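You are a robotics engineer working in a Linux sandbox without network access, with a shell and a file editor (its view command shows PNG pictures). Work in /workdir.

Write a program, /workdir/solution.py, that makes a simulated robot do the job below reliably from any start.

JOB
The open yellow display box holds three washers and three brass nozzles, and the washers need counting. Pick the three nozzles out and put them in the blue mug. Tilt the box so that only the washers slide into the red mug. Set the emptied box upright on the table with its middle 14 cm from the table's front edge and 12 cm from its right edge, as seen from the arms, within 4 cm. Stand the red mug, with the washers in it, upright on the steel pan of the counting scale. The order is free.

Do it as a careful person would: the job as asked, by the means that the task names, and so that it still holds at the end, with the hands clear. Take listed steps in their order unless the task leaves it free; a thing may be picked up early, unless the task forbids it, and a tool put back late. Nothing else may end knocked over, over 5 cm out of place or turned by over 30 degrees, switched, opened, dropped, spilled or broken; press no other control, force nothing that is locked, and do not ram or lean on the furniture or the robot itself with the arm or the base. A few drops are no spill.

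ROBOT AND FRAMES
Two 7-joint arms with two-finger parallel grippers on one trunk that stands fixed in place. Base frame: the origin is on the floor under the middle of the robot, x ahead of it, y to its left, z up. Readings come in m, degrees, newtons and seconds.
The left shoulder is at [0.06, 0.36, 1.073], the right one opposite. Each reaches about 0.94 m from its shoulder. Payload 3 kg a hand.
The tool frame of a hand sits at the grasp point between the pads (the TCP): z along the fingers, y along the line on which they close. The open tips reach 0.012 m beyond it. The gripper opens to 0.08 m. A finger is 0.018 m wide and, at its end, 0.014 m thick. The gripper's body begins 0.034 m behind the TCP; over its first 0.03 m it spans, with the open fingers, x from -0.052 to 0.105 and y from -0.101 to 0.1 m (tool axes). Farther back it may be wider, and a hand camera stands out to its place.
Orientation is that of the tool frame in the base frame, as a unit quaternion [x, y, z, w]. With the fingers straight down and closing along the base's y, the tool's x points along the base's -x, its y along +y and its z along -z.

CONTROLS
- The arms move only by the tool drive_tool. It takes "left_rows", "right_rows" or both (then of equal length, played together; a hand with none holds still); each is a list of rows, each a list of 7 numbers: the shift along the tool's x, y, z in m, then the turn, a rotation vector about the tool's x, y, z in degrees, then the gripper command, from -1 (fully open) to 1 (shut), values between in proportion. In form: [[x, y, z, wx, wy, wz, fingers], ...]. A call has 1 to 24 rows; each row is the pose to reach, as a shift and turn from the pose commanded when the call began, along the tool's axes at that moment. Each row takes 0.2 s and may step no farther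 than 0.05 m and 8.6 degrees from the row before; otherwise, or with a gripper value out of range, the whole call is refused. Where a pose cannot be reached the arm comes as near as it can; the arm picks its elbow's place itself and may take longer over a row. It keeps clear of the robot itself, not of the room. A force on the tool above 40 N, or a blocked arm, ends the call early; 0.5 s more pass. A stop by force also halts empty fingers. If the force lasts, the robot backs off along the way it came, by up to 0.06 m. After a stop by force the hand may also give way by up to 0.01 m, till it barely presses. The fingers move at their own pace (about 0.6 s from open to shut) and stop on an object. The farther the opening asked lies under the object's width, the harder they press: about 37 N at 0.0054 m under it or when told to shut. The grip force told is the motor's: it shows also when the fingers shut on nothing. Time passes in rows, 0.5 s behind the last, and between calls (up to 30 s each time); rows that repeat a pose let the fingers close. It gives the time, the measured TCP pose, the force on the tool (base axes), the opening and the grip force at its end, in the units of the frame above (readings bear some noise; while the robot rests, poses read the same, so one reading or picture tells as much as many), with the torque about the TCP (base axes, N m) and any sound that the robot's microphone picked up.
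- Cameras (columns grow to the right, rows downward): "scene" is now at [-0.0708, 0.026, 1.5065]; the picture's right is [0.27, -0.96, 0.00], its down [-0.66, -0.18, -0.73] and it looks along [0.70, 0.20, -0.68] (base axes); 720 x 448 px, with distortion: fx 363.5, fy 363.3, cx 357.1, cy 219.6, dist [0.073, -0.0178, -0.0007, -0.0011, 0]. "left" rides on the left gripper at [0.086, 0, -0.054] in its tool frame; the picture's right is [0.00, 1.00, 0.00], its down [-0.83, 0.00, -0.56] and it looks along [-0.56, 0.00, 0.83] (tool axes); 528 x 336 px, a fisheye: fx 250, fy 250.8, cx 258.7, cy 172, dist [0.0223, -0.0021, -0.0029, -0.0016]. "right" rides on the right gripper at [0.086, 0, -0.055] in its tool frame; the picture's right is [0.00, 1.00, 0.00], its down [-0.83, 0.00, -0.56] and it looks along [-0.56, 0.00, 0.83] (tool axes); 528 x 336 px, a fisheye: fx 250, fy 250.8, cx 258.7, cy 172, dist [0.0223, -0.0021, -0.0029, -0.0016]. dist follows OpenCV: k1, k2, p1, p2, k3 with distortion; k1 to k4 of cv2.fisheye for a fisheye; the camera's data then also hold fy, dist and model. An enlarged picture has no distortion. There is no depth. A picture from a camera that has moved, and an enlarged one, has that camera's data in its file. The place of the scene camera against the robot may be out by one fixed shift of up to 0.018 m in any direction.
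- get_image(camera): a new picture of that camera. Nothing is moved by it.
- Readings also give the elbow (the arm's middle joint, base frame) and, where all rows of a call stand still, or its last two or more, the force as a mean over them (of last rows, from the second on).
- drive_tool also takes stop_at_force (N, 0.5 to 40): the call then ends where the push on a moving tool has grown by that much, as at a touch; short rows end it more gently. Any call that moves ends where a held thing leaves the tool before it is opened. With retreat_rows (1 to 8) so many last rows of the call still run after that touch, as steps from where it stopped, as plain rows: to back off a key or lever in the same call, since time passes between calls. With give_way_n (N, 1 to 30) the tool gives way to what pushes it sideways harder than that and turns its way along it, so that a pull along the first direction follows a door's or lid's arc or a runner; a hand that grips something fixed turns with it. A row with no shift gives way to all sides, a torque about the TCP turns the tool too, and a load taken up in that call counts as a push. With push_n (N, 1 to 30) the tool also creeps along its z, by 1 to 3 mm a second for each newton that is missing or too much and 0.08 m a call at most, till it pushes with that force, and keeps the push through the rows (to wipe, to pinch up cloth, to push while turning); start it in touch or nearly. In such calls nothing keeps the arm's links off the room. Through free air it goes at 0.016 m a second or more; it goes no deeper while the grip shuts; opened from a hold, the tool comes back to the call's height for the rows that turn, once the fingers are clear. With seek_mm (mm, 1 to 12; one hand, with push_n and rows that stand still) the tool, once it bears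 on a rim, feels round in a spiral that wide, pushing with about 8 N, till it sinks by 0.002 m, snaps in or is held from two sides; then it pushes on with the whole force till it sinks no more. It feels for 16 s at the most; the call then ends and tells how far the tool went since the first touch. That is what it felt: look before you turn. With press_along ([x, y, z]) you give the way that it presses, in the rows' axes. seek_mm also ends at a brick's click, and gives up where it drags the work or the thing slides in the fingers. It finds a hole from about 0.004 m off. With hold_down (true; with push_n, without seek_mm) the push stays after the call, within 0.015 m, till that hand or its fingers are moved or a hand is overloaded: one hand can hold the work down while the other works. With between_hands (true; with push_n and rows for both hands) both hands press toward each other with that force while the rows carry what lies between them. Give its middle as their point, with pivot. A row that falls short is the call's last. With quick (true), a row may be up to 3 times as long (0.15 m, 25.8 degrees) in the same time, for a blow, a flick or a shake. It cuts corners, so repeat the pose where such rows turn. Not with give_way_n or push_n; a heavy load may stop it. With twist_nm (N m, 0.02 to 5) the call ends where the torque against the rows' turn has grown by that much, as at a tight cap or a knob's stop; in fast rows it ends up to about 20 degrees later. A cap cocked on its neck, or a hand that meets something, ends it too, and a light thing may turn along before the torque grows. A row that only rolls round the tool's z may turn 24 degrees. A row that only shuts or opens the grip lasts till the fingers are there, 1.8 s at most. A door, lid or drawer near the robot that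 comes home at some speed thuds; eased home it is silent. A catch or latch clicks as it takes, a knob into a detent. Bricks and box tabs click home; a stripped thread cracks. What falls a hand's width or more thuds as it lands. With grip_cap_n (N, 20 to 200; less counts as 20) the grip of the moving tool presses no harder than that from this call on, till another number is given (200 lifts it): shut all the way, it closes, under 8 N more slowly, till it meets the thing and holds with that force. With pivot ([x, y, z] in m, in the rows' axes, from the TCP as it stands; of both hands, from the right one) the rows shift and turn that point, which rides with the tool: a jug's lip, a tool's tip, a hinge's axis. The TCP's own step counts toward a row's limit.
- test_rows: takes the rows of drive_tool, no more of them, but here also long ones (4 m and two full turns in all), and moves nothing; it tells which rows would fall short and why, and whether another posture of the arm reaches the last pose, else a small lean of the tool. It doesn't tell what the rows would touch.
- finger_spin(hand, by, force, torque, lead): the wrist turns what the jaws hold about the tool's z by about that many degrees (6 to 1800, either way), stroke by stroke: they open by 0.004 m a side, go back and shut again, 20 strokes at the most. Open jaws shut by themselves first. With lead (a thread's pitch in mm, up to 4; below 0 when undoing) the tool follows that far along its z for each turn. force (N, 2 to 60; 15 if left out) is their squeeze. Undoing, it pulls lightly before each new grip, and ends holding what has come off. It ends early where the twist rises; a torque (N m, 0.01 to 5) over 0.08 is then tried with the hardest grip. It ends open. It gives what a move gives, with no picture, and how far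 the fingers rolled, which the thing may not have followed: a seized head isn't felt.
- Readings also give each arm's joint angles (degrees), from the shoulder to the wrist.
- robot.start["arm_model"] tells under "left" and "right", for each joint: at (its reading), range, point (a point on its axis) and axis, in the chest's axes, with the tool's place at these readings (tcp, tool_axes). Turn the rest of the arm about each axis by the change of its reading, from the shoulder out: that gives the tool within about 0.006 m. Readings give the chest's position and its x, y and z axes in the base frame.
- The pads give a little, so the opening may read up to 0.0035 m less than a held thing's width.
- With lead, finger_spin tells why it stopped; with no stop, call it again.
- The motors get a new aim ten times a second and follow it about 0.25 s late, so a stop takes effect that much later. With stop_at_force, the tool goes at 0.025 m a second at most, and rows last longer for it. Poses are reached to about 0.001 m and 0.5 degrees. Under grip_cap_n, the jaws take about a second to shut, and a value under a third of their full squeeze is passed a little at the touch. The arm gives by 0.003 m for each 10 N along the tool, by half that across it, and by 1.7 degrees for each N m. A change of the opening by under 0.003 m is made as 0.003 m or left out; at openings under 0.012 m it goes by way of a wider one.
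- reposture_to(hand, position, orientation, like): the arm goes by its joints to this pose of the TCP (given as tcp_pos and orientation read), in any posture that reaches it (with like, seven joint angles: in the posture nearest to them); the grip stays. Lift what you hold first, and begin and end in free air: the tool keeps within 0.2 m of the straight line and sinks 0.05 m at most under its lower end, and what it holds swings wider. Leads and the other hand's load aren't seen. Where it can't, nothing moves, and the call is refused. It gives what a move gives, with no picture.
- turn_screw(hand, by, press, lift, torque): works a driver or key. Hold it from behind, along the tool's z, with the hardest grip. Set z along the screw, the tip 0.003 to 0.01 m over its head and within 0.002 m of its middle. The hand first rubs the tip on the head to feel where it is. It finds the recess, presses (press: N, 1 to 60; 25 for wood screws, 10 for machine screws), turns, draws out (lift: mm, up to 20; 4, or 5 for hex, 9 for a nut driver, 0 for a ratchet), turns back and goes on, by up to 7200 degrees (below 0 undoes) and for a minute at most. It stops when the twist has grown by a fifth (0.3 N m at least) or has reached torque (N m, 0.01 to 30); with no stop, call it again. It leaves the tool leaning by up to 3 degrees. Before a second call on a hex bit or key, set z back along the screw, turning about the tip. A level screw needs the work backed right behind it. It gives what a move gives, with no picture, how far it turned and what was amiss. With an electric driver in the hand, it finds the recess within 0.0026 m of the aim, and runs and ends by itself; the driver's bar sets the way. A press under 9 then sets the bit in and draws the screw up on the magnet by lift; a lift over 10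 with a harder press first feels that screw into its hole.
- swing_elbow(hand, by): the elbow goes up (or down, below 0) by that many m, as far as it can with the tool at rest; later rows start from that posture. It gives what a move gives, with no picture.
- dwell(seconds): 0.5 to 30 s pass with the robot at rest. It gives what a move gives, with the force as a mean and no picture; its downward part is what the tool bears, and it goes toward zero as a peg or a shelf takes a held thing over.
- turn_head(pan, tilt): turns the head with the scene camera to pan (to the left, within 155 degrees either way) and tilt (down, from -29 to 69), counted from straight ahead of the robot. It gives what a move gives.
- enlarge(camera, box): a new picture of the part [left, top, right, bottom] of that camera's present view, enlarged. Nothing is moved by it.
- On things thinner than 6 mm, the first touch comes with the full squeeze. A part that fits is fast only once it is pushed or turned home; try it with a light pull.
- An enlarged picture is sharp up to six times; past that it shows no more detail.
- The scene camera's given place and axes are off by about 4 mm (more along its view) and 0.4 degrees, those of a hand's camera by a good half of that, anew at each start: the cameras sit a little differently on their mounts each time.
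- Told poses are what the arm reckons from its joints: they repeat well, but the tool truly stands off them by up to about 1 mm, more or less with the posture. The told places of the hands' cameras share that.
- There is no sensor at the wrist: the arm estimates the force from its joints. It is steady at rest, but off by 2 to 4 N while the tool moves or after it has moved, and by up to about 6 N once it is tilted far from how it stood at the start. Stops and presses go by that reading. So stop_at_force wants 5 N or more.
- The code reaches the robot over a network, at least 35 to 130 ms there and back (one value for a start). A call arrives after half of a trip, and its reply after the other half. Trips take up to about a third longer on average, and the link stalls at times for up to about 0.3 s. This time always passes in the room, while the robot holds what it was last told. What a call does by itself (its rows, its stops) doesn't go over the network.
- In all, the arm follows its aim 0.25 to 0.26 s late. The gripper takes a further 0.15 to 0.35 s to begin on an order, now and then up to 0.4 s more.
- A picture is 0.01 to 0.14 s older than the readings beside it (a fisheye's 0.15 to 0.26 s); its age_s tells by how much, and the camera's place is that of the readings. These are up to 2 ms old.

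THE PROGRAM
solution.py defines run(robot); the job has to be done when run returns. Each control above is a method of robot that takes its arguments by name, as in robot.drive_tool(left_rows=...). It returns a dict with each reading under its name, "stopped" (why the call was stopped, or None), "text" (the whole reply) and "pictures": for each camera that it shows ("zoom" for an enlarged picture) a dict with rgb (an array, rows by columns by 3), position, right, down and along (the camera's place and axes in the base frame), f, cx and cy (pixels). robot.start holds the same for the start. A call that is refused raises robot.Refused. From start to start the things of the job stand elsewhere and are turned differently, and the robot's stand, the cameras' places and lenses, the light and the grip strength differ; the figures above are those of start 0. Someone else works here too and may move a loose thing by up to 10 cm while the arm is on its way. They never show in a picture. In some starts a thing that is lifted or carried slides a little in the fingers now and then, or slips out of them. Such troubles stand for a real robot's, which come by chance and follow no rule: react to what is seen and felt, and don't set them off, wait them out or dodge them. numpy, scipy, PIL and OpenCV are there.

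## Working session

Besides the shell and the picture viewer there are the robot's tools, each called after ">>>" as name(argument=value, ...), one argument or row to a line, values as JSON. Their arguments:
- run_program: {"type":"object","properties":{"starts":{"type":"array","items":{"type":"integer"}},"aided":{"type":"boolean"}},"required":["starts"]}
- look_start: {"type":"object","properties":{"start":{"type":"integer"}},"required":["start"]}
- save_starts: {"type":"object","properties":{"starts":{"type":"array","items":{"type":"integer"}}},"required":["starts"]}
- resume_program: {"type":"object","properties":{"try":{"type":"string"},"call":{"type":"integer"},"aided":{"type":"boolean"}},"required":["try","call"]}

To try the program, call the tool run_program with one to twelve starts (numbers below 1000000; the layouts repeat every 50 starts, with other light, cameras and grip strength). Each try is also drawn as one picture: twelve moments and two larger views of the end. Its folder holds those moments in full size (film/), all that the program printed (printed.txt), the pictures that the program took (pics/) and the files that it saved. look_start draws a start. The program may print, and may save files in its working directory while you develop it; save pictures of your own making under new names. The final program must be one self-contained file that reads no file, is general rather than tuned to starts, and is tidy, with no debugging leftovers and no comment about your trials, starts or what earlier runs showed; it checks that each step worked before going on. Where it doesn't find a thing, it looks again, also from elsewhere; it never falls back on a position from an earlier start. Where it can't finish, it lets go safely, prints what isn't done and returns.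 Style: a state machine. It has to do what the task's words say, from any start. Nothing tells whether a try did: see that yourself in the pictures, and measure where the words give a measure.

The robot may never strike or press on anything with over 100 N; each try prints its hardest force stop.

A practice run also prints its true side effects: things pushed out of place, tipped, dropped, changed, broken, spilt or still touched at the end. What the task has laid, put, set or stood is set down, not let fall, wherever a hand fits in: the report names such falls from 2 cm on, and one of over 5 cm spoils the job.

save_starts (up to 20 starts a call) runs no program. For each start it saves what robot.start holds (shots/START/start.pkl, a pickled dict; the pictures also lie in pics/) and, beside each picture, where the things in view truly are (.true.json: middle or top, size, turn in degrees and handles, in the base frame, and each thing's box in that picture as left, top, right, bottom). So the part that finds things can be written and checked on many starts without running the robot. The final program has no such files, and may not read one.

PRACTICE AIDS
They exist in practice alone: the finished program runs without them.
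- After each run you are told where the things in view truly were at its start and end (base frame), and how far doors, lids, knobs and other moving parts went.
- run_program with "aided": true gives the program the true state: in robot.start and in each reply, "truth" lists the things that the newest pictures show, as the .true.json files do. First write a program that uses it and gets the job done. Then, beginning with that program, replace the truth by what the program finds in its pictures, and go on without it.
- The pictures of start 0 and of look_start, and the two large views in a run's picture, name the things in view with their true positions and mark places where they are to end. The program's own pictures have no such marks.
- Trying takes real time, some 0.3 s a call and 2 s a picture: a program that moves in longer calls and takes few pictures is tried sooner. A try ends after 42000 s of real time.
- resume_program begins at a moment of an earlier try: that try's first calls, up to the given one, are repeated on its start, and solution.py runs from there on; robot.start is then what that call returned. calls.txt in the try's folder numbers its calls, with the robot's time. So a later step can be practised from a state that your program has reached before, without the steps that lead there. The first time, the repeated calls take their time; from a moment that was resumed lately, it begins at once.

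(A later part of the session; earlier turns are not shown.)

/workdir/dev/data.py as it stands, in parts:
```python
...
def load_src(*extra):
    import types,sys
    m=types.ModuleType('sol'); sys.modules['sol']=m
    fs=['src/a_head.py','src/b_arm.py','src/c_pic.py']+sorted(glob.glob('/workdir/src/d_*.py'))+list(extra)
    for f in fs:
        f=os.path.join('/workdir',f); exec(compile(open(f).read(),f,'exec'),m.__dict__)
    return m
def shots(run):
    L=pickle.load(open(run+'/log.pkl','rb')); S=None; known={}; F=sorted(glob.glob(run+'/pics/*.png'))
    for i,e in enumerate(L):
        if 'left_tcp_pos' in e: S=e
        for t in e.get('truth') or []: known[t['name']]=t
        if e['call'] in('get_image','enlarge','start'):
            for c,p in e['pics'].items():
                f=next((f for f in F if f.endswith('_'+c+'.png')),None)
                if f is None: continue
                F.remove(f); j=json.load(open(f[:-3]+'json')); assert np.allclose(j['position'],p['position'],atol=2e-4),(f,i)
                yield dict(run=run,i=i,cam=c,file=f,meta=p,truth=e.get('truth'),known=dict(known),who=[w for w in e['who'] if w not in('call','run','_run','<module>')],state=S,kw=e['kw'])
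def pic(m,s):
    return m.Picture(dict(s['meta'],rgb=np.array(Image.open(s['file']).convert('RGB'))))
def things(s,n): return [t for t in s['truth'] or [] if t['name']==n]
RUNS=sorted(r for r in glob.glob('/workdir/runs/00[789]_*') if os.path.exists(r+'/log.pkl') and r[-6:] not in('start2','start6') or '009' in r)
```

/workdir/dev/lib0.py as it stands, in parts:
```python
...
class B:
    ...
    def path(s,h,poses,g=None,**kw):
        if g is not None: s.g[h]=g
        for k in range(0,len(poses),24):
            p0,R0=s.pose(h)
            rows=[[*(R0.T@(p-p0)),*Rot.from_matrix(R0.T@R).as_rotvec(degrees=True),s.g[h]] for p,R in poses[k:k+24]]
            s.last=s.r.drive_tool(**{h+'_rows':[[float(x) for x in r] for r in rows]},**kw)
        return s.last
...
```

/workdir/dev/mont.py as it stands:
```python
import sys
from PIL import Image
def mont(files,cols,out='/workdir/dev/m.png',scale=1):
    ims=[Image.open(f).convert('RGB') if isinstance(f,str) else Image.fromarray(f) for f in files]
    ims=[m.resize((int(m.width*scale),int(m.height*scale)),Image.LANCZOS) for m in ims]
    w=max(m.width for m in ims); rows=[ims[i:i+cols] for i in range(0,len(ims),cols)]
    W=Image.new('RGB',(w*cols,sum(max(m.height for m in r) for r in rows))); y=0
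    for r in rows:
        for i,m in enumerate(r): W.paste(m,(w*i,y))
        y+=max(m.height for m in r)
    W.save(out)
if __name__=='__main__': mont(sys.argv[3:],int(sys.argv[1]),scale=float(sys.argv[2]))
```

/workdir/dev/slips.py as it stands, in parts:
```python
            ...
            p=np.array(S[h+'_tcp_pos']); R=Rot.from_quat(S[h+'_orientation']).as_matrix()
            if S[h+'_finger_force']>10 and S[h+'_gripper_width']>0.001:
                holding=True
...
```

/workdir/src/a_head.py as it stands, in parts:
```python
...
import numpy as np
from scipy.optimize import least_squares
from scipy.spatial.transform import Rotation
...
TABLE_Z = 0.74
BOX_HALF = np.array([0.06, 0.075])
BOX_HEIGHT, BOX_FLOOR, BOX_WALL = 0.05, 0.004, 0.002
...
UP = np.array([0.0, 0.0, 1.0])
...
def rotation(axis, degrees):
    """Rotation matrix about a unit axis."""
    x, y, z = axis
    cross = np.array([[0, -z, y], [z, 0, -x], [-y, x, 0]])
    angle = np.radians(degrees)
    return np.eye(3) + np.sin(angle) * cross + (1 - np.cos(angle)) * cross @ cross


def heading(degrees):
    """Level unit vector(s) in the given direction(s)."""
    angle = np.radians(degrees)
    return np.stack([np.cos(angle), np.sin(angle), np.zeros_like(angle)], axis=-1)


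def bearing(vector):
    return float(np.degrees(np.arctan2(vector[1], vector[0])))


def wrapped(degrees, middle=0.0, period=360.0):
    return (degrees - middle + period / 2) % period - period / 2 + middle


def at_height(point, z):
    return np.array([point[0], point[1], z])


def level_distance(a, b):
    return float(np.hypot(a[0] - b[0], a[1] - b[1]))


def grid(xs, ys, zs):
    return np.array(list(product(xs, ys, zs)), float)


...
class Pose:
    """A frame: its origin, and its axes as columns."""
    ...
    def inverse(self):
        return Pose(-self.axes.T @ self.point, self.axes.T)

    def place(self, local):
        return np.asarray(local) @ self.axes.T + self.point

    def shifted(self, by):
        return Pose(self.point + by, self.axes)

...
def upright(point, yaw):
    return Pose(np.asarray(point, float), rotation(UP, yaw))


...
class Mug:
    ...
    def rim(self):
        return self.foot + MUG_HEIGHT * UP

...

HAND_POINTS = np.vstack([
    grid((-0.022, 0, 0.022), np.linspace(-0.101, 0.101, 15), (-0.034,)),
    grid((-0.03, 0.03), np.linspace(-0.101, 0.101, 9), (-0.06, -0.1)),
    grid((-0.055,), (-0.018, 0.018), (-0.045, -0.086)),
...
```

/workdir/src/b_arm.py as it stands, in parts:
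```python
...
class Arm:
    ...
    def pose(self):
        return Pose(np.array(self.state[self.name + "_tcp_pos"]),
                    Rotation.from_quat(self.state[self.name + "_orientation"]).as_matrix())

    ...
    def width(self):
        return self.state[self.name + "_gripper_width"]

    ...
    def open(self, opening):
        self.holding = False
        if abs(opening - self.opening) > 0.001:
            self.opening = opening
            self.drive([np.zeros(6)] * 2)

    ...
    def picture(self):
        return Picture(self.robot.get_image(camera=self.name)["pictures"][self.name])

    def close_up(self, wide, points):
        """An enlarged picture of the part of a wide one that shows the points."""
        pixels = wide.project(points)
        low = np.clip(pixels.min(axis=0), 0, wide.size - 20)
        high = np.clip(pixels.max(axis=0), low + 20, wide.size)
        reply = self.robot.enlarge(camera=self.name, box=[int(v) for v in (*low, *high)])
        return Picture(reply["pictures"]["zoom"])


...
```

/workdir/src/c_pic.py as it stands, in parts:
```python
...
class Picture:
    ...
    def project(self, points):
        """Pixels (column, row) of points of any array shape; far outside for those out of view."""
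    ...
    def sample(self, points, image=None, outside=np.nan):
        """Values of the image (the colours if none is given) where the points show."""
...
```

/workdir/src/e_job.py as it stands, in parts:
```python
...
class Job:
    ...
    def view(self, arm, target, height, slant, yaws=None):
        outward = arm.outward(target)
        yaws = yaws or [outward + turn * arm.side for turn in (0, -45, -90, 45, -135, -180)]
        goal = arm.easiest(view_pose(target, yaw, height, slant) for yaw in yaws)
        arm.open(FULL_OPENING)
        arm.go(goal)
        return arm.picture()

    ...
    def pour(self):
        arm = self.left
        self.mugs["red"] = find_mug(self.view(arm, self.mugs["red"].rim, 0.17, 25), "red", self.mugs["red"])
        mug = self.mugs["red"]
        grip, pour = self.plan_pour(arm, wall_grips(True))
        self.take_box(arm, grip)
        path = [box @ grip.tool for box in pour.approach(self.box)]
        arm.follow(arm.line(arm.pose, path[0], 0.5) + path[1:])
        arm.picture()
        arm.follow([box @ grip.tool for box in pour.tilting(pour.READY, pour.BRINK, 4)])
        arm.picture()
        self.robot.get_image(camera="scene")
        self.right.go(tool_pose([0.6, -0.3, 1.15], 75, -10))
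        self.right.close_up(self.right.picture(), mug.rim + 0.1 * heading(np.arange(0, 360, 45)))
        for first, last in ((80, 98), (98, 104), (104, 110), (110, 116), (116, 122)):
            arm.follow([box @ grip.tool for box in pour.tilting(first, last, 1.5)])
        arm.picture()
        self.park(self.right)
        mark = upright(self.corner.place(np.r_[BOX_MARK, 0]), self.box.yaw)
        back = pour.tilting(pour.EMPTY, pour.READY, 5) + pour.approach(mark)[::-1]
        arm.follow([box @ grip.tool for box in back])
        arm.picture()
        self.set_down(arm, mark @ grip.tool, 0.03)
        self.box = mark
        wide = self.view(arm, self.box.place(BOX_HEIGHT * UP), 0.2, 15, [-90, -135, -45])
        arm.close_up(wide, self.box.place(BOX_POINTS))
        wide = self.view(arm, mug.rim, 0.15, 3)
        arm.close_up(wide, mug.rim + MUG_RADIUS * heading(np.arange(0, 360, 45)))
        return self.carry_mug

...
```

View /workdir/dev/m.png

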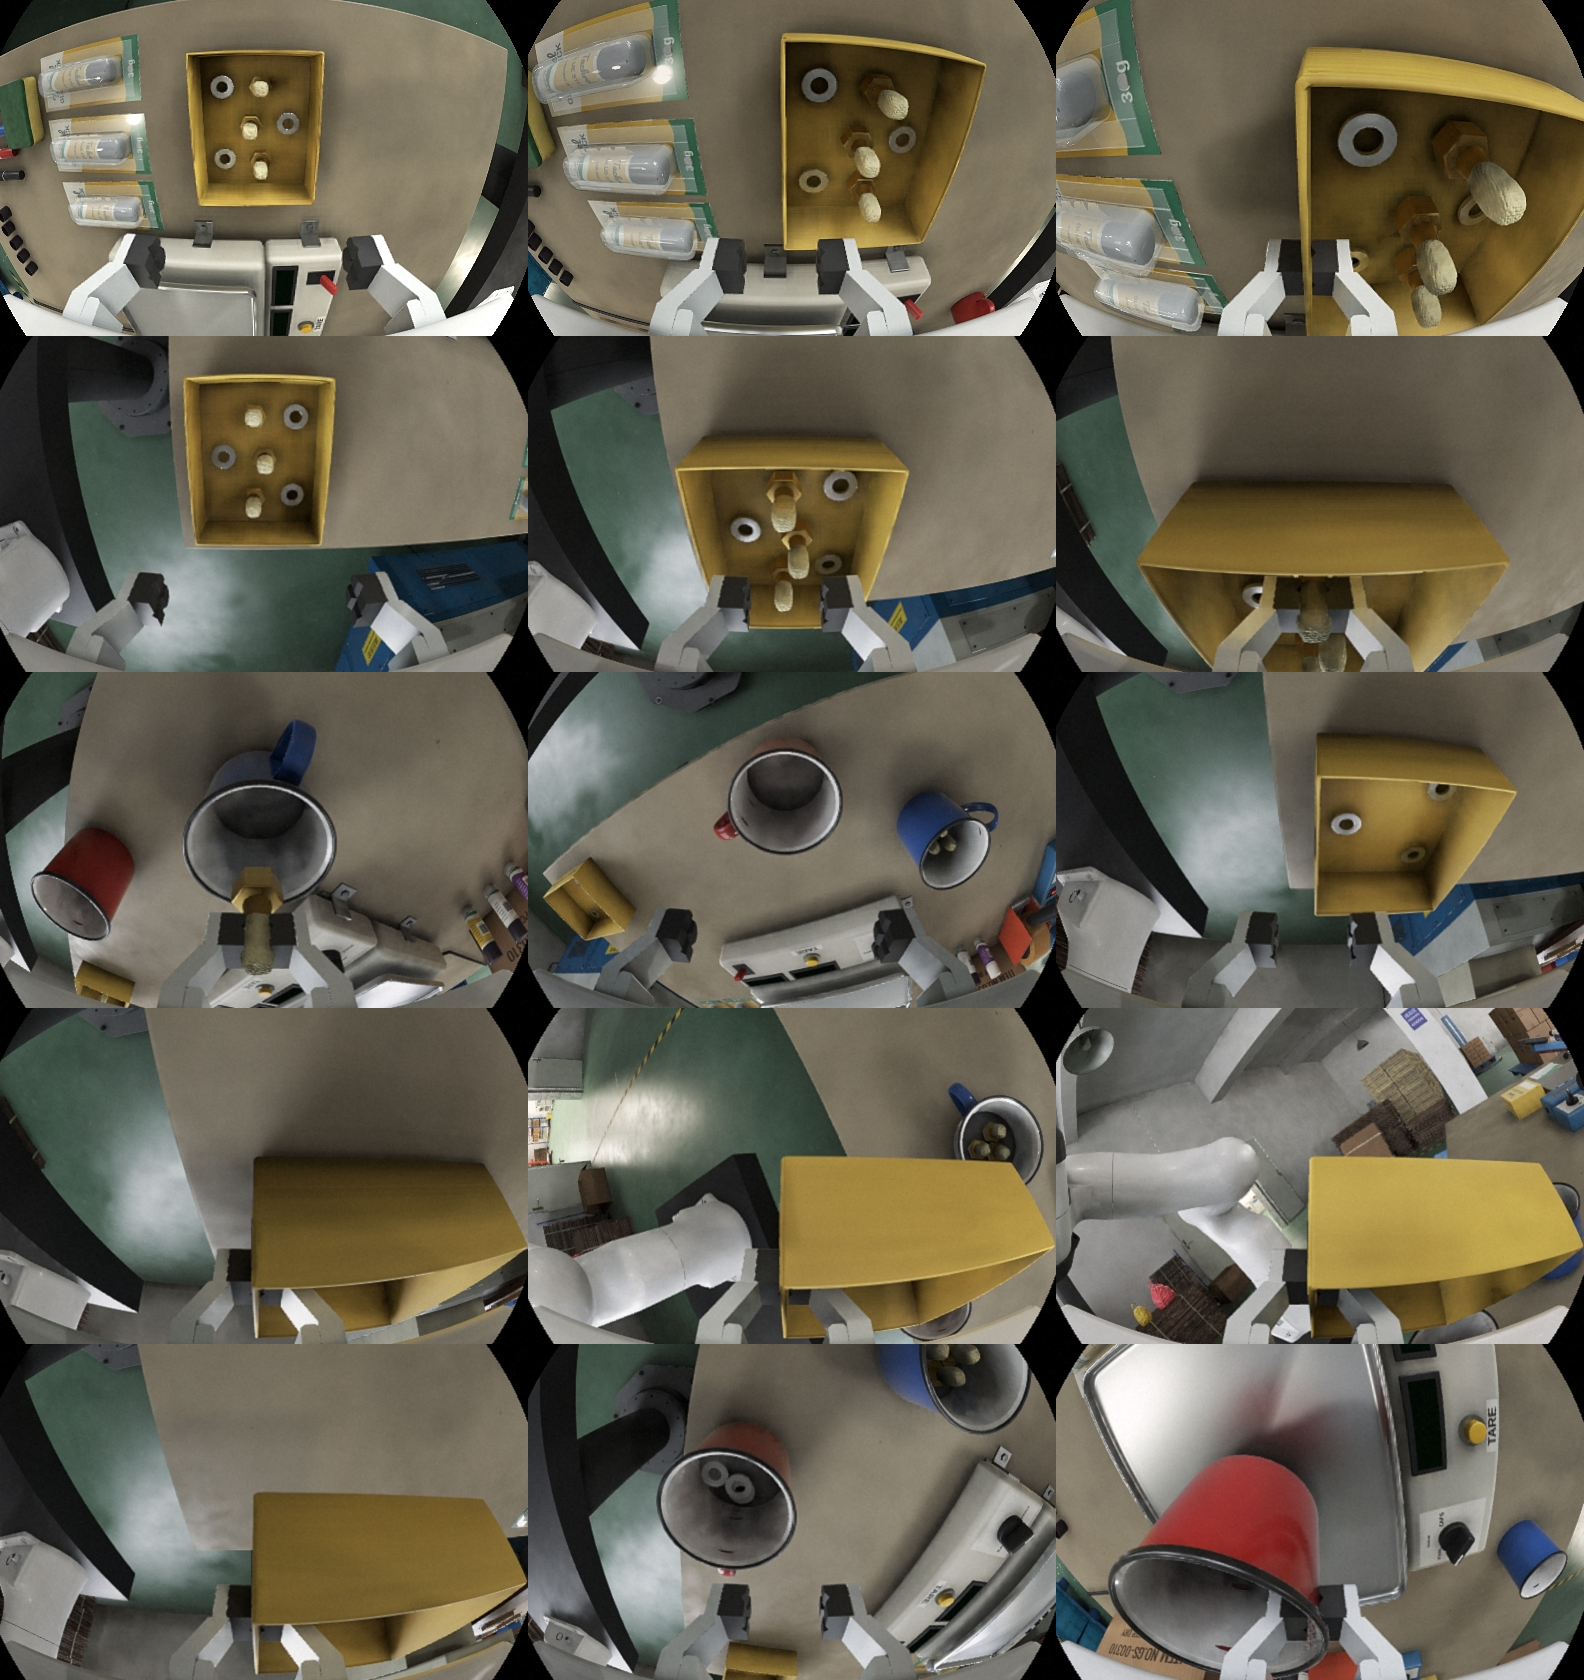

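```bash
cd /workdir; cat > dev/truthobj.py <<'E'
from data import *
def tbox(m,t): return m.upright(m.at_height(t['centre'],t['foot_top_z'][0]),m.wrapped(t['yaw']+90,0,180))
def tmug(m,t):
    a=m.bearing(np.array(t['handles'][0])-t['centre']); return m.Mug(m.at_height(np.array(t['centre'])-0.016*m.heading(a),t['foot_top_z'][0]),a)
def tcorner(m,s): return np.array(s['known']['packing table']['centre'])*[1,1,0]-[0.5,0.82,-0.74]
E
python - <<'E'
import sys; sys.path.insert(0,'dev')
from truthobj import *
m=load_src()
from collections import defaultdict
D=defaultdict(list)
def lc(v):
    v=np.log(v+4); return np.c_[v[:,0]-v[:,1],v[:,1]-v[:,2],v.mean(1)]
for r in RUNS:
    for k,s in enumerate(shots(r)):
        if s['cam']=='scene' or k<3: continue
        p=pic(m,s); c=tcorner(m,s)
        def add(n,P,fing=True):
            P=np.array(P); v=p.sample(P); ok=~np.isnan(v[:,0])
            if s['cam']!='zoom': ok&=p.project(P)[:,1]<230
            if ok.sum()>=min(len(P),5): D[n].append(np.median(lc(v[ok]),0))
        if k in(3,4,7,8,11,13,15,16,34,48,49): add('table',c+m.grid(np.linspace(.02,.24,12),np.linspace(.02,.7,30),[0]))
        if k in (3,4): add('floor',c+m.grid(np.linspace(-.06,-.01,4),np.linspace(.0,.2,10),[0])); add('floor2',c+m.grid(np.linspace(.0,.2,10),np.linspace(-.06,-.01,4),[0]))
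        if k in(3,7,8,11,12,13,18,19,20,25,26,27,35):
            for t in things(s,'display box'): add('box',tbox(m,t).place(m.grid(np.linspace(-.05,.05,9),np.linspace(-.065,.065,9),[.05])))
            if k>3:
              for t in things(s,'glue nozzle'):
                if t['tilt']==0 and t['centre'][1]<-0.05: add('tip',t['centre']+m.grid([-.002,0,.002],[-.002,0,.002],[.017]))
              for t in things(s,'washer'): add('washer',t['centre']+0.009*m.heading(np.arange(0,360,20.)))
        if k in (3,4,15,34,48,49):
            for t in things(s,'enamel mug'):
                g=tmug(m,t); red=g.foot[1]<min([x['centre'][1] for x in things(list(shots(r))[0],'enamel mug')][::-1]+[9])+0.05
                d=p.position-g.foot; a=m.bearing(d)
                if np.hypot(*d[:2])>0.5*d[2]: add('red' if red else 'blue',[g.foot+0.039*m.heading(a+x)+z*m.UP for x in(-20,0,20) for z in(.02,.04,.06)])
for n,v in D.items():
    v=np.array(v); print(n,len(v),'R/G',np.percentile(v[:,0],[0,5,50,95,100]).round(2),'G/B',np.percentile(v[:,1],[0,5,50,95,100]).round(2),'L',np.exp(np.percentile(v[:,2],[0,5,50,95,100])).round())
E
```

```text
table 162 R/G [-0.03  0.03  0.08  0.16  0.28] G/B [0.05 0.11 0.18 0.47 0.8 ] L [ 61.  80. 115. 149. 160.]
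floor 30 R/G [-0.29 -0.27 -0.07 -0.02  0.03] G/B [-0.03 -0.02  0.07  0.2   0.22] L [ 52.  57. 101. 209. 229.]
floor2 30 R/G [-0.3  -0.26 -0.2  -0.13 -0.09] G/B [0.08 0.09 0.15 0.22 0.23] L [ 44.  45.  71. 100. 107.]
blue 33 R/G [-0.6  -0.5  -0.44 -0.32 -0.21] G/B [-0.63 -0.57 -0.52 -0.44 -0.43] L [ 47.  57.  82. 100. 107.]
red 26 R/G [0.68 0.69 1.04 1.15 1.26] G/B [0.05 0.06 0.16 0.23 0.26] L [33. 33. 60. 91. 94.]
box 181 R/G [0.12 0.19 0.25 0.31 0.33] G/B [0.55 0.72 0.79 0.84 0.85] L [ 42.  54.  74.  98. 145.]
tip 319 R/G [-0.08  0.    0.04  0.1   0.16] G/B [0.09 0.16 0.22 0.36 0.52] L [ 90. 127. 174. 211. 235.]
washer 528 R/G [-0.08 -0.    0.06  0.17  0.27] G/B [-0.03  0.04  0.14  0.5   0.85] L [ 25.  58. 105. 156. 232.]
```

```bash
cd /workdir; python - <<'E'
import sys; sys.path.insert(0,'dev')
from data import *
from mont import mont
fs=[]
for j,r in enumerate(RUNS[1:13]):
    S=[s for s in shots(r) if s['cam']=='zoom']; fs+=[S[0 if j%3 else 2]['file']]
mont(fs,4,scale=0.72)
E
```

```text
(no output)
```

View /workdir/dev/m.png

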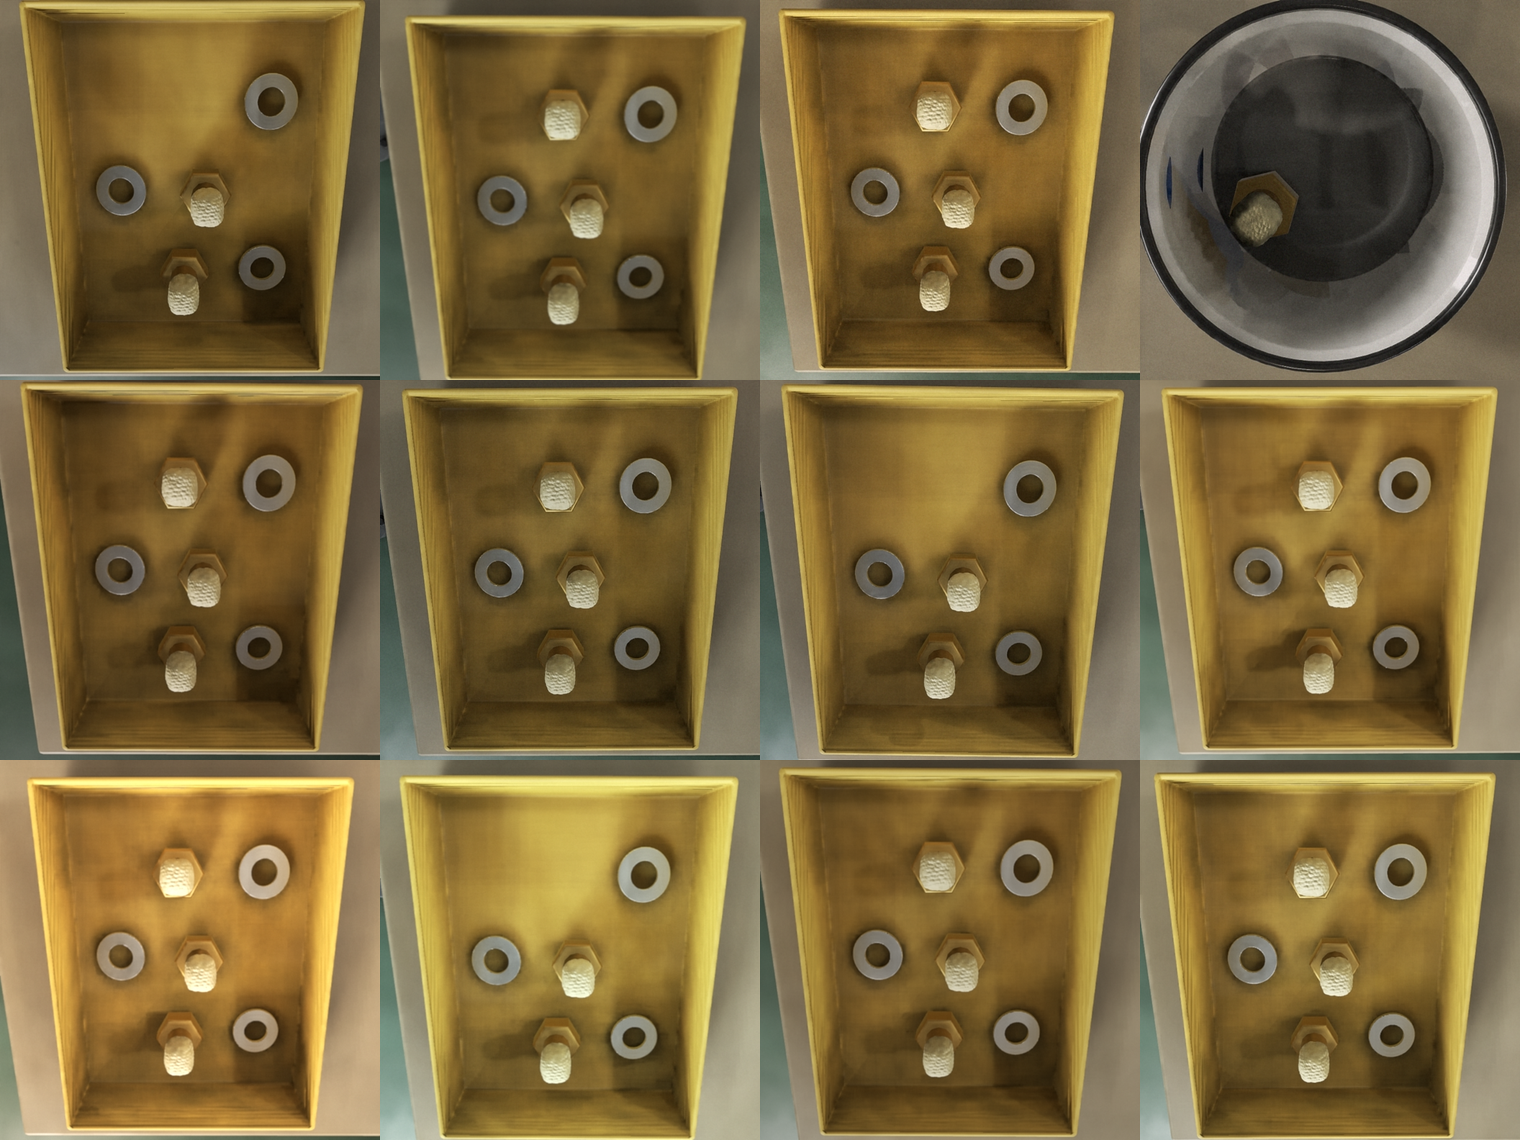

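```bash
cd /workdir; python - <<'E'
import sys; sys.path.insert(0,'dev')
from truthobj import *
from scipy.spatial.transform import Rotation as Rot
m=load_src()
for r in RUNS:
    S=list(shots(r)); mugs=sorted([t['centre'] for t in things(S[0],'enamel mug')],key=lambda c:c[1])
    box0=things(S[0],'display box')[0]['centre']
    out=[]
    for s in S:
        if 'carry_mug' in s['who']: break
        for t in things(s,'enamel mug'):
            d=min(np.linalg.norm(np.subtract(t['centre'],c)) for c in mugs)
            if d>0.009: out.append(('mug',s['i'],round(d,3)))
    rel=[]
    for s in S:
        for h in('left','right'):
            st=s['state']
            if st[h+'_finger_force']>10 and st[h+'_gripper_width']<0.005 and things(s,'display box') and 'carry_mug' not in s['who']:
                R=Rot.from_quat(st[h+'_orientation']).as_matrix(); t=things(s,'display box')[0]
                rel.append(h[0]+str(((R.T@(np.array(t['centre'])-st[h+'_tcp_pos']))*1000).round().astype(int).tolist()).replace(' ','')+(str(t['tilt']) if t['tilt']<20 else ''))
    print(r[-10:],np.round(np.subtract(things(S[8],'display box')[0]['centre'],box0),3),out[:3],*rel[:3],*rel[-3:])
E
```

```text
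007_start0 [0. 0. 0.] [] r[1,-58,14]0 r[0,-58,14]0 l[-39,-59,25]0 l[-38,-58,25] l[-39,-58,25] l[-38,-59,25]0
008_start1 [0. 0. 0.] [] r[0,-59,14]0 r[0,-58,14]1 l[-39,58,26]0 l[-39,59,25] l[-39,59,25] l[-39,58,25]0
008_start3 [0. 0. 0.] [] r[0,59,14]0 r[0,58,15]1 l[-39,58,25]0 l[-40,59,25] l[-41,59,24] l[-39,59,25]0
008_start4 [0. 0. 0.] [] r[1,-73,14]0 r[1,-73,15]1 l[-39,59,25]0 l[-39,58,26] l[-39,58,25] l[-39,59,25]0
008_start5 [0. 0. 0.] [] r[1,58,15]0 r[0,58,15]0 l[-39,58,24]0 l[-39,59,24] l[-39,59,24] l[-40,57,25]0
008_start7 [0. 0. 0.] [] r[0,-74,14]0 r[0,-73,15]1 l[-40,-58,25]0 l[-39,-58,26] l[-40,-58,26] l[-39,-57,25]0
008_start8 [0. 0. 0.] [] r[0,59,14]0 r[-1,58,14]0 l[-40,59,26]0 l[-39,59,25] l[-39,59,25] l[-39,59,26]0
09_start10 [0. 0. 0.] [] r[-1,58,14]0 r[-1,59,14]0 l[-40,59,25]0 l[-41,59,25] l[-40,59,25] l[-40,59,25]0
09_start11 [0. 0. 0.] [] r[0,58,14]0 r[0,59,15]0 l[-25,73,22]0 l[-26,73,22] l[-26,73,21] l[-25,73,21]0
09_start12 [0. 0. 0.] [] r[0,58,14]0 r[-1,58,14]1 l[-41,-58,25]0 l[-41,-58,24] l[-40,-59,25] l[-40,-59,25]0
09_start13 [0. 0. 0.] [] r[-1,59,13]0 r[-1,58,13]0 l[-24,74,21]0 l[-25,74,22] l[-25,73,21] l[-24,74,22]0
09_start14 [0. 0. 0.] [] r[0,-74,14]0 r[-1,-74,15]0 l[-39,59,25]0 l[-39,59,24] l[-39,59,25] l[-38,59,25]0
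009_start2 [0. 0. 0.] [] r[0,58,15]0 r[0,58,15]0 l[-41,-58,25]0 l[-40,-59,24] l[-40,-59,25] l[-40,-58,25]0
009_start6 [0. 0. 0.] [] r[0,59,14]0 r[0,58,13]0 l[-26,73,21]0 l[-24,73,21] l[-25,73,22] l[-25,74,22]0
009_start9 [0. 0. 0.] [] r[1,59,14]0 r[1,58,15]0 l[-25,74,21]0 l[-25,73,21] l[-26,74,21] l[-25,73,21]1
```

```bash
cd /workdir; cat > src/c_pic.py <<'E'
# ---------------------------------------------------------------- pictures

class Picture:
    """A picture with its camera. What the hand hides, and what is out of view, reads as NaN."""

    def __init__(self, data, hidden=()):
        self.position = np.array(data["position"], float)
        self.axes = np.array([data["right"], data["down"], data["along"]], float)
        self.focal = np.array([data["f"], data.get("fy", data["f"])])
        self.centre = np.array([data["cx"], data["cy"]])
        self.fisheye = np.array(data["dist"]) if data.get("model") == "fisheye" else None
        self.size = np.array(data["rgb"].shape[1::-1])
        logs = np.log(cv2.GaussianBlur(np.asarray(data["rgb"], np.float32), (0, 0), 0.6) + 4)
        for part in hidden:
            outline = cv2.convexHull(self.project(part, 1.6).astype(np.int32))
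            cv2.fillConvexPoly(logs, outline, (np.nan,) * 3)
        red, green, blue = np.moveaxis(logs, -1, 0)
        self.light, self.red, self.yellow = logs.mean(axis=-1), red - green, green - blue

    def project(self, points, widest=1.04):
        """Pixels (column, row) of points of any array shape; far outside for those out of view."""
        x, y, z = np.moveaxis((np.asarray(points) - self.position) @ self.axes.T, -1, 0)
        radius = np.maximum(np.hypot(x, y), 1e-9)
        angle = np.arctan2(radius, z)
        if self.fisheye is None:
            bent = np.tan(np.minimum(angle, widest))
        else:
            bent = angle * np.polyval([*self.fisheye[::-1], 1], np.minimum(angle, 1.1) ** 2)
        bent = np.where(angle < widest, bent, 50.0)
        return np.stack([x, y], axis=-1) * (bent / radius)[..., None] * self.focal + self.centre

    def sample(self, image, points):
        """The image's values where the points show."""
        pixels = self.project(points)
        values = map_coordinates(image, [pixels[..., 1].ravel(), pixels[..., 0].ravel()], order=1, cval=np.nan)
        return values.reshape(pixels.shape[:-1])


class Patch:
    """A level grid around a place, through which a picture is seen as if from straight above."""

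    def __init__(self, middle, half, step):
        self.step = step
        self.offsets = self.mesh(np.broadcast_to(half, 2))
        self.middle = np.asarray(middle, float)

    def mesh(self, half):
        xs, ys = (self.step * np.arange(-count, count + 1) for count in np.round(half / self.step))
        return np.stack(np.meshgrid(xs, ys, 0.0, indexing="ij"), axis=-1)[:, :, 0]

    def points(self, z):
        return self.offsets + at_height(self.middle, z)

    def disk(self, diameter):
        size = 2 * int(diameter / self.step / 2) + 1
        return cv2.getStructuringElement(cv2.MORPH_ELLIPSE, (size, size))

    def mean_over(self, values, shape, reach, yaw=0.0):
        """For each place, the mean of the values under the shape set there; unseen ones count as 0."""
        kernel = shape(*np.moveaxis(self.mesh(np.full(2, reach)) @ rotation(UP, yaw), -1, 0)[:2]).astype(np.float32)
        return cv2.filter2D(np.nan_to_num(values).astype(np.float32), -1, kernel / kernel.sum(),
                            borderType=cv2.BORDER_CONSTANT)

    def best(self, scores, yaws, z):
        """The pose with the highest of the scores, which are given yaw by yaw, and that score."""
        scores = np.array(scores)
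        turn, row, column = np.unravel_index(scores.argmax(), scores.shape)
        return upright(self.points(z)[row, column], yaws[turn]), float(scores.max())


def ramp(values, low, high):
    """-1 at low, 1 at high and in proportion between."""
    return np.clip(2 * (values - low) / (high - low) - 1, -1, 1)


def band(half, inner, outer):
    """The shape that lies between two distances from a rectangle's outline, inward ones negative."""
    def shape(x, y):
        distance = np.maximum(np.abs(x) - half[0], np.abs(y) - half[1])
        return (inner <= distance) & (distance <= outer)
    return shape


def ring(inner, outer):
    return lambda x, y: (inner <= np.hypot(x, y)) & (np.hypot(x, y) <= outer)


E
cat > src/d_1.py <<'E'
# ---------------------------------------------------------------- finding the things

WORK_AREA = (np.array([0.6, 0.1]), np.array([0.4, 0.6]))


def find_corner(picture):
    """The table's front right corner, with x away from the front edge and y away from the right one."""
    patch = Patch([0.45, -0.2], 0.36, 0.004)
    points = patch.points(TABLE_Z)
    warmth = ramp(picture.sample(picture.red + 0.5 * picture.yellow, points), -0.1, 0.2)

    def edges(first, last):
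        return [lambda x, y: (first <= x) & (x <= last) & (0 <= y) & (y <= 0.16),
                lambda x, y: (first <= y) & (y <= last) & (0 <= x) & (x <= 0.16)]

    yaws = np.arange(-20, 21, 1.0)
    scores = []
    for yaw in yaws:
        front, right = (patch.mean_over(warmth, inside, 0.18, yaw) - patch.mean_over(warmth, outside, 0.18, yaw)
                        for inside, outside in zip(edges(0.001, 0.017), edges(-0.017, -0.001)))
        scores.append(np.sqrt(np.maximum(front, 0) * np.maximum(right, 0)))
    corner, score = patch.best(scores, yaws, TABLE_Z)
    DEBUG['score'] = score
    return corner if score > 0.3 else None


def box_outline(box, camera):
    """Points on the box's outline as the camera sees it, and the outward directions there."""
    half = np.r_[BOX_HALF, BOX_HEIGHT / 2]
    points, outward = [], []
    for along, first, second in product(range(3), (-1, 1), (-1, 1)):
        edge, one, other = np.roll(np.eye(3), -along, axis=0) * [[1], [first], [second]]
        local = (one + other + np.linspace(-0.9, 0.9, 15)[:, None] * edge) * half + half[2] * UP
        sight = local - box.inverse().place(camera)
        if (sight[0] @ one) * (sight[0] @ other) < 0:
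            across = np.cross(sight, edge)
            across *= (np.sign(across @ (one + other)) / np.linalg.norm(across, axis=1))[:, None]
            points.append(local)
            outward.append(across @ box.axes.T)
    return np.vstack(points), np.vstack(outward)


def fit_box(picture, box, frame, freedom):
    """Fits the box's outline to the edge of the yellow; None if too little of it is seen.

    The freedom tells how far it may be shifted along (m) and turned about (degrees) the frame's axes.
    """
    def moved(by):
        by = by * freedom
        return frame @ Pose(by[:3], Rotation.from_rotvec(by[3:], degrees=True).as_matrix()) @ frame.inverse() @ box

    by = np.zeros(6)
    for reach in (0.014, 0.007, 0.004):
        local, outward = box_outline(moved(by), picture.position)
        offsets = np.arange(-reach, reach, 0.0004)
        probes = moved(by).place(local)[:, None] + offsets[:, None] * outward[:, None]
        yellow = ramp(picture.sample(picture.yellow, probes), 0.25, 0.7)
        drop = np.nan_to_num(-gaussian_filter1d(yellow, 2, axis=1, order=1) / 0.2)
        clear = drop.max(axis=1) > 0.5
        if clear.sum() < 12:
            return None
        edge = probes[np.arange(len(local)), drop.argmax(axis=1)]

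        def misses(by):
            return np.r_[((moved(by).place(local) - edge) * outward).sum(axis=1)[clear] / 0.0007, by]
        by = least_squares(misses, by, loss="soft_l1").x
    seen = np.isfinite(yellow).all(axis=1).sum()
    DEBUG['fit'] = (np.abs(misses(by)[:-6]) < 2).sum(), seen
    return moved(by) if (np.abs(misses(by)[:-6]) < 2).sum() > max(12, 0.5 * seen) else None


def find_box(picture, near=None):
    """The upright box: the one rectangle of its size that is yellow at both its foot and its rim."""
    patch = Patch(*WORK_AREA, 0.004) if near is None else Patch(near.point, 0.22, 0.004)
    yellow = np.minimum(*(ramp(picture.sample(picture.yellow, patch.points(TABLE_Z + z)), 0.35, 0.6)
                          for z in (0, BOX_HEIGHT)))
    yaws = np.arange(-90, 90, 5.0)
    box, score = patch.best([patch.mean_over(yellow, band(BOX_HALF, -0.03, -0.001), 0.12, yaw)
                             - patch.mean_over(yellow, band(BOX_HALF, 0.001, 0.015), 0.12, yaw)
                             for yaw in yaws], yaws, TABLE_Z)
    DEBUG['score'] = score
    if score < 0.9:
        return None
    box = fit_box(picture, box, box, np.array([0.02, 0.02, 0.0005, 0, 0, 20]))
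    return box and upright(at_height(box.point, TABLE_Z), box.yaw)


E
python - <<'E'
s=open('/workdir/src/a_head.py').read()
s=s.replace("from scipy.optimize import","from scipy.ndimage import gaussian_filter1d, map_coordinates\nfrom scipy.optimize import")
s=s.replace('''

HAND_POINTS = np.vstack([''','''

def hand_in_view(opening):
    """The corners of the parts of the hand that its own camera sees, in tool axes."""
    finger = np.array([(0.012, -0.003, 0.015), (0.012, 0.017, 0.015), (-0.012, -0.003, 0.015),
                       (-0.012, 0.002, -0.034), (0.018, 0.01, -0.034), (0.018, 0.04, -0.03)]) + [0, opening / 2, 0]
    palm = [grid((0.025, -0.02), (y, y + 0.05), (-0.031,)) for y in (-0.1, -0.05, 0, 0.05)]
    return [finger, finger * [1, -1, 1], *palm]


HAND_POINTS = np.vstack([''')
open('/workdir/src/a_head.py','w').write(s)
s=open('/workdir/src/b_arm.py').read()
s=s.replace('''        return Picture(self.robot.get_image(camera=self.name)["pictures"][self.name])
''','''        return Picture(self.robot.get_image(camera=self.name)["pictures"][self.name], self.in_view())

    def in_view(self):
        return [self.pose.place(part) for part in hand_in_view(self.width)]
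''').replace('Picture(reply["pictures"]["zoom"])','Picture(reply["pictures"]["zoom"], self.in_view())')
open('/workdir/src/b_arm.py','w').write(s)
s=open('/workdir/dev/data.py').read()
s=s.replace("m=types.ModuleType('sol');","m=types.ModuleType('sol'); m.DEBUG={};")
s=s.replace("""    return m.Picture(dict(s['meta'],rgb=np.array(Image.open(s['file']).convert('RGB'))))""","""    h=hand(s)
    return m.Picture(dict(s['meta'],rgb=np.array(Image.open(s['file']).convert('RGB'))),[tool(m,s).place(p) for p in m.hand_in_view(s['state'][h+'_gripper_width'])])
def hand(s): return s['cam'] if s['cam']!='zoom' else s['kw']['camera']
def tool(m,s): h=hand(s); return m.Pose(np.array(s['state'][h+'_tcp_pos']),m.Rotation.from_quat(s['state'][h+'_orientation']).as_matrix())
def show(a,lo,hi): return np.repeat((np.clip(np.nan_to_num((a-lo)/(hi-lo),nan=0.5),0,1)*255).astype(np.uint8)[...,None],3,2)""")
open('/workdir/dev/data.py','w').write(s)
E
python - <<'E'
import sys; sys.path.insert(0,'/workdir/dev')
from truthobj import *
from mont import mont
m=load_src()
fs=[]
for r in (RUNS[7],RUNS[9]):
  S=list(shots(r))
  for k in (3,13,15):
    p=pic(m,S[k]); a=np.array(Image.open(S[k]['file']).convert('RGB')); a[np.isnan(p.light),0]=255; fs.append(a)
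mont(fs,3)
E
```

```text
(no output)
```

View /workdir/dev/m.png

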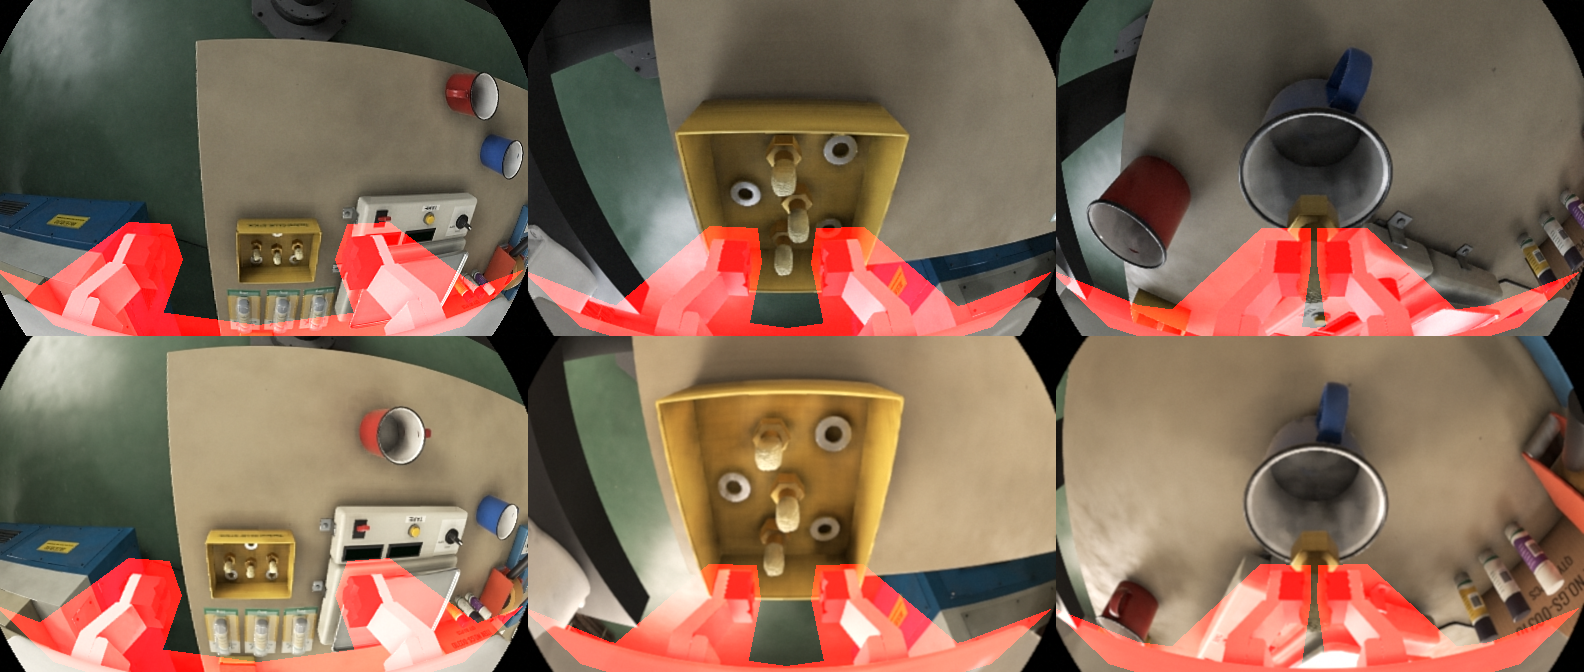

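```bash
cd /workdir; sed -i 's/palm = \[grid((0.025, -0.02), (y, y + 0.05), (-0.031,))/palm = [grid((0.025,), (y, y + 0.05), (-0.031, -0.07))/' src/a_head.py
cat > dev/t_box.py <<'E'
import sys,time; sys.path.insert(0,'/workdir/dev')
from truthobj import *
m=load_src()
for r in RUNS:
    S=list(shots(r)); s=S[3]; t0=time.time(); c=m.find_corner(pic(m,s)); t1=time.time()-t0
    line=f"{r[-7:]} corner {c and ((c.point-tcorner(m,s))[:2]*1000).round()} {c and round(c.yaw)} {m.DEBUG['score']:.2f} {t1:.1f}s |"
    E=[];sc=[];fit=[]
    for k,s in enumerate(S):
        if k<3 or s['cam'] in('scene','zoom') or s['state'][hand(s)+'_finger_force']>10: continue
        T=things(s,'display box')
        if not T or T[0]['tilt']>2: continue
        t=tbox(m,T[0]); p=pic(m,s)
        if k!=3 and m.level_distance(t.point,p.position)>0.16: continue
        m.DEBUG['fit']=(0,1); t0=time.time(); b=m.find_box(p,None if k==3 else t.shifted([0.03,-0.05,0]))
        if b is None: line+=f" MISS{k} {m.DEBUG['score']:.2f} {m.DEBUG['fit']}"; continue
        E.append([*(b.point-t.point)[:2]*1000,m.wrapped(b.yaw-t.yaw,0,180)]); sc.append(m.DEBUG['score']); fit.append(m.DEBUG['fit'][0]/m.DEBUG['fit'][1])
    E=np.array(E); print(line,'first',E[0].round(1),'max',np.abs(E[1:]).max(0).round(1),f'score {min(sc):.2f} fit {min(fit):.2f} {time.time()-t0:.2f}s')
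E
python dev/t_box.py
```

```text
_start0 corner [-2.  4.] 0 1.17 0.4s | MISS13 0.84 (0, 1) first [-0.1  3.7 -0.1] max [2.6 2.1 0.8] score 1.03 fit 0.63 0.12s
_start1 corner [-2.  2.] 0 1.28 0.3s | first [ 4.5  1.8 -0.2] max [2.8 5.7 0.7] score 0.97 fit 0.68 0.12s
_start3 corner [ 0. -6.] 0 1.55 0.3s | first [ 2.6 -2.1 -0.4] max [4.9 3.2 0.6] score 0.93 fit 0.83 0.13s
_start4 corner [ 2. -0.] 0 1.55 0.3s | first [2.4 1.8 0. ] max [2.5 3.3 0.6] score 0.96 fit 0.74 0.12s
_start5 corner [ 0. -0.] 0 1.68 0.3s | MISS13 0.90 (0, 1) first [0.4 0.9 0.2] max [3.3 4.7 0.5] score 1.07 fit 0.63 0.13s
_start7 corner [-2. -4.] 0 1.82 0.3s | first [-0.8 -0.1  0.2] max [3.4 5.2 1. ] score 0.92 fit 0.83 0.12s
_start8 corner [ 0. -2.] 0 1.45 0.3s | MISS13 0.84 (0, 1) first [3.  0.1 0.1] max [3.8 3.4 0.5] score 1.01 fit 0.89 0.13s
start10 corner [ 0. -4.] 0 1.58 0.3s | first [-0.8 -3.3  0.3] max [4.5 3.  0.7] score 0.97 fit 0.81 0.13s
start11 corner [314.  56.] 0 0.82 0.3s | first [ 0.2 -1.4 -0.1] max [1.6 3.5 0.5] score 0.95 fit 0.81 0.13s
start12 corner [-2. -2.] 0 1.44 0.3s | first [-0.9 -2.4  0.1] max [2.4 6.  0.7] score 0.95 fit 0.79 0.13s
start13 corner [-2. -4.] 0 1.46 0.3s | MISS13 0.88 (0, 1) first [ 0.  -2.3  0.6] max [3.3 1.9 0.6] score 1.04 fit 0.79 0.13s
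start14 corner [2. 6.] 0 1.60 0.3s | first [4.5 4.5 0.1] max [4.2 3.8 0.5] score 0.98 fit 0.69 0.14s
_start2 corner [ 4. -0.] 0 1.22 0.3s | first [ 4.1 -3.8 -0.2] max [4.6 4.4 1. ] score 0.95 fit 0.70 0.13s
_start6 corner [2. 4.] 0 1.46 0.4s | first [ 1.6  1.9 -0.2] max [1.2 2.9 0.6] score 0.95 fit 0.84 0.14s
_start9 corner [0. 4.] 0 1.45 0.3s | first [2.1 4.5 0.1] max [3.4 2.  0.3] score 0.96 fit 0.80 0.13s
```

```bash
cd /workdir; cat > dev/t_box2.py <<'E'
import sys,time; sys.path.insert(0,'/workdir/dev')
from truthobj import *
m=load_src()
for r in RUNS:
    S=list(shots(r)); line=r[-7:]; C={'left':[],'right':[]}
    for k,s in enumerate(S):
        if k<3 or s['cam'] in('scene','zoom'): continue
        p=pic(m,s); P=tcorner(m,s)+m.grid(np.linspace(.02,.24,12),np.linspace(.02,.7,30),[0])
        y=p.sample(p.yellow,P); rd=p.sample(p.red,P); ok=np.isfinite(y)&(y<0.5)
        if ok.sum()>60: C[s['cam']].append([np.median(rd[ok]),np.median(y[ok])])
        if s['state'][hand(s)+'_finger_force']>10: continue
        T=things(s,'display box')
        if not T or T[0]['tilt']>2: continue
        t=tbox(m,T[0])
        if k not in(7,8,11,13,25,27,35): continue
        b=m.fit_box(p,t,t,np.array([.02,.02,.02,0,0,20]))
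        if b: line+=' '+s['cam'][0]+str(((b.point-t.point)@tool(m,s).axes*1000).round().astype(int).tolist()).replace(' ','')
    print(line,'|',*[f"{h[0]} {np.min(c,0).round(2)}{np.max(c,0).round(2)}" for h,c in C.items()])
E
python dev/t_box2.py
```

```text
_start0 r[0,2,-1] r[2,3,0] l[2,1,0] l[0,1,1] l[1,2,0] l[0,-1,1] l[0,-1,4] | l [-0.    0.03][0.05 0.14] r [0.04 0.12][0.05 0.13]
_start1 r[0,-1,3] r[2,0,3] l[5,1,2] l[3,2,3] l[5,1,2] l[5,-1,2] l[4,2,4] | l [0.06 0.11][0.1  0.19] r [0.04 0.16][0.04 0.18]
_start3 r[-1,-5,-1] r[1,-4,0] l[0,1,1] l[-3,1,2] l[0,1,1] l[0,1,1] l[-2,2,3] | l [0.05 0.14][0.08 0.2 ] r [0.09 0.21][0.1  0.21]
_start4 r[-3,-1,-1] r[-1,0,-1] l[2,-2,5] l[0,-3,6] l[2,-2,5] l[2,-2,4] l[0,-1,7] | l [0.07 0.15][0.12 0.25] r [0.04 0.22][0.06 0.24]
_start5 r[2,0,0] r[0,0,5] l[5,-2,0] l[3,-2,1] l[5,-2,1] l[5,-2,0] | l [0.06 0.1 ][0.14 0.23] r [0.08 0.2 ][0.09 0.21]
_start7 r[2,-3,-3] r[3,-4,-2] l[4,0,3] l[2,-1,4] l[4,0,3] l[4,0,2] l[2,-3,5] | l [0.1  0.13][0.13 0.21] r [0.11 0.19][0.13 0.2 ]
_start8 r[-3,-4,4] r[-2,-4,4] l[2,0,5] l[0,-1,7] l[2,0,6] l[2,0,6] l[0,0,8] | l [0.04 0.14][0.08 0.18] r [0.06 0.17][0.07 0.18]
start10 r[1,-4,0] r[3,-3,1] l[3,-1,2] l[0,-1,3] l[2,0,2] l[2,-1,2] l[1,1,4] | l [0.05 0.09][0.08 0.16] r [0.07 0.18][0.08 0.2 ]
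start11 r[-1,-2,3] r[1,0,3] l[2,0,6] l[1,-1,7] l[2,-1,6] | l [0.06 0.08][0.09 0.2 ] r [-0.03  0.1 ][-0.02  0.11]
start12 r[-2,-2,1] r[0,-1,2] l[-1,0,8] l[-3,1,9] l[-1,1,8] l[-2,0,8] l[-3,-1,11] | l [0.12 0.19][0.15 0.26] r [0.11 0.24][0.12 0.25]
start13 r[-1,-3,-2] r[0,-2,-1] l[0,-2,1] l[-2,-1,3] l[0,-1,2] l[0,-1,2] l[0,-1,2] | l [0.01 0.11][0.06 0.19] r [0.09 0.15][0.1  0.16]
start14 r[-5,1,3] r[-4,1,5] l[2,-1,3] l[-1,-1,4] l[3,-1,3] l[1,-1,3] l[0,0,5] | l [0.06 0.13][0.09 0.21] r [0.08 0.18][0.09 0.19]
_start2 r[-6,-4,5] r[-4,-4,6] l[1,-2,1] l[-1,-2,2] l[2,-2,2] l[0,-2,2] l[-1,-4,4] | l [0.03 0.09][0.07 0.2 ] r [0.03 0.17][0.03 0.17]
_start6 r[0,0,2] r[2,1,2] l[2,1,3] l[-1,1,4] l[2,1,3] l[1,1,3] l[1,2,4] | l [0.02 0.06][0.1  0.15] r [0.08 0.14][0.09 0.15]
_start9 r[0,3,1] r[0,2,3] l[0,-2,4] l[-1,-1,5] l[1,-1,3] l[1,-1,3] l[0,-1,3] | l [0.07 0.1 ][0.1  0.18] r [0.14 0.23][0.14 0.23]
```

```bash
cd /workdir; python - <<'E'
import sys,time; sys.path.insert(0,'/workdir/dev')
from truthobj import *
from mont import mont
import cv2
m=load_src(); fs=[]
for r,k in((RUNS[0],13),(RUNS[0],35),(RUNS[0],36),(RUNS[0],9)):
    s=list(shots(r))[k]; p=pic(m,s); t=tbox(m,things(s,'display box')[0])
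    a=cv2.resize(np.array(Image.open(s['file']).convert('RGB')),None,fx=1.5,fy=1.5,interpolation=cv2.INTER_CUBIC)
    l,o=m.box_outline(t,p.position)
    for q in p.project(t.place(l)): cv2.circle(a,tuple(int(round((v+.5)*1.5-.5)) for v in q),1,(255,0,255),-1)
    fs.append(a)
mont(fs,2)
E
```

```text
(no output)
```

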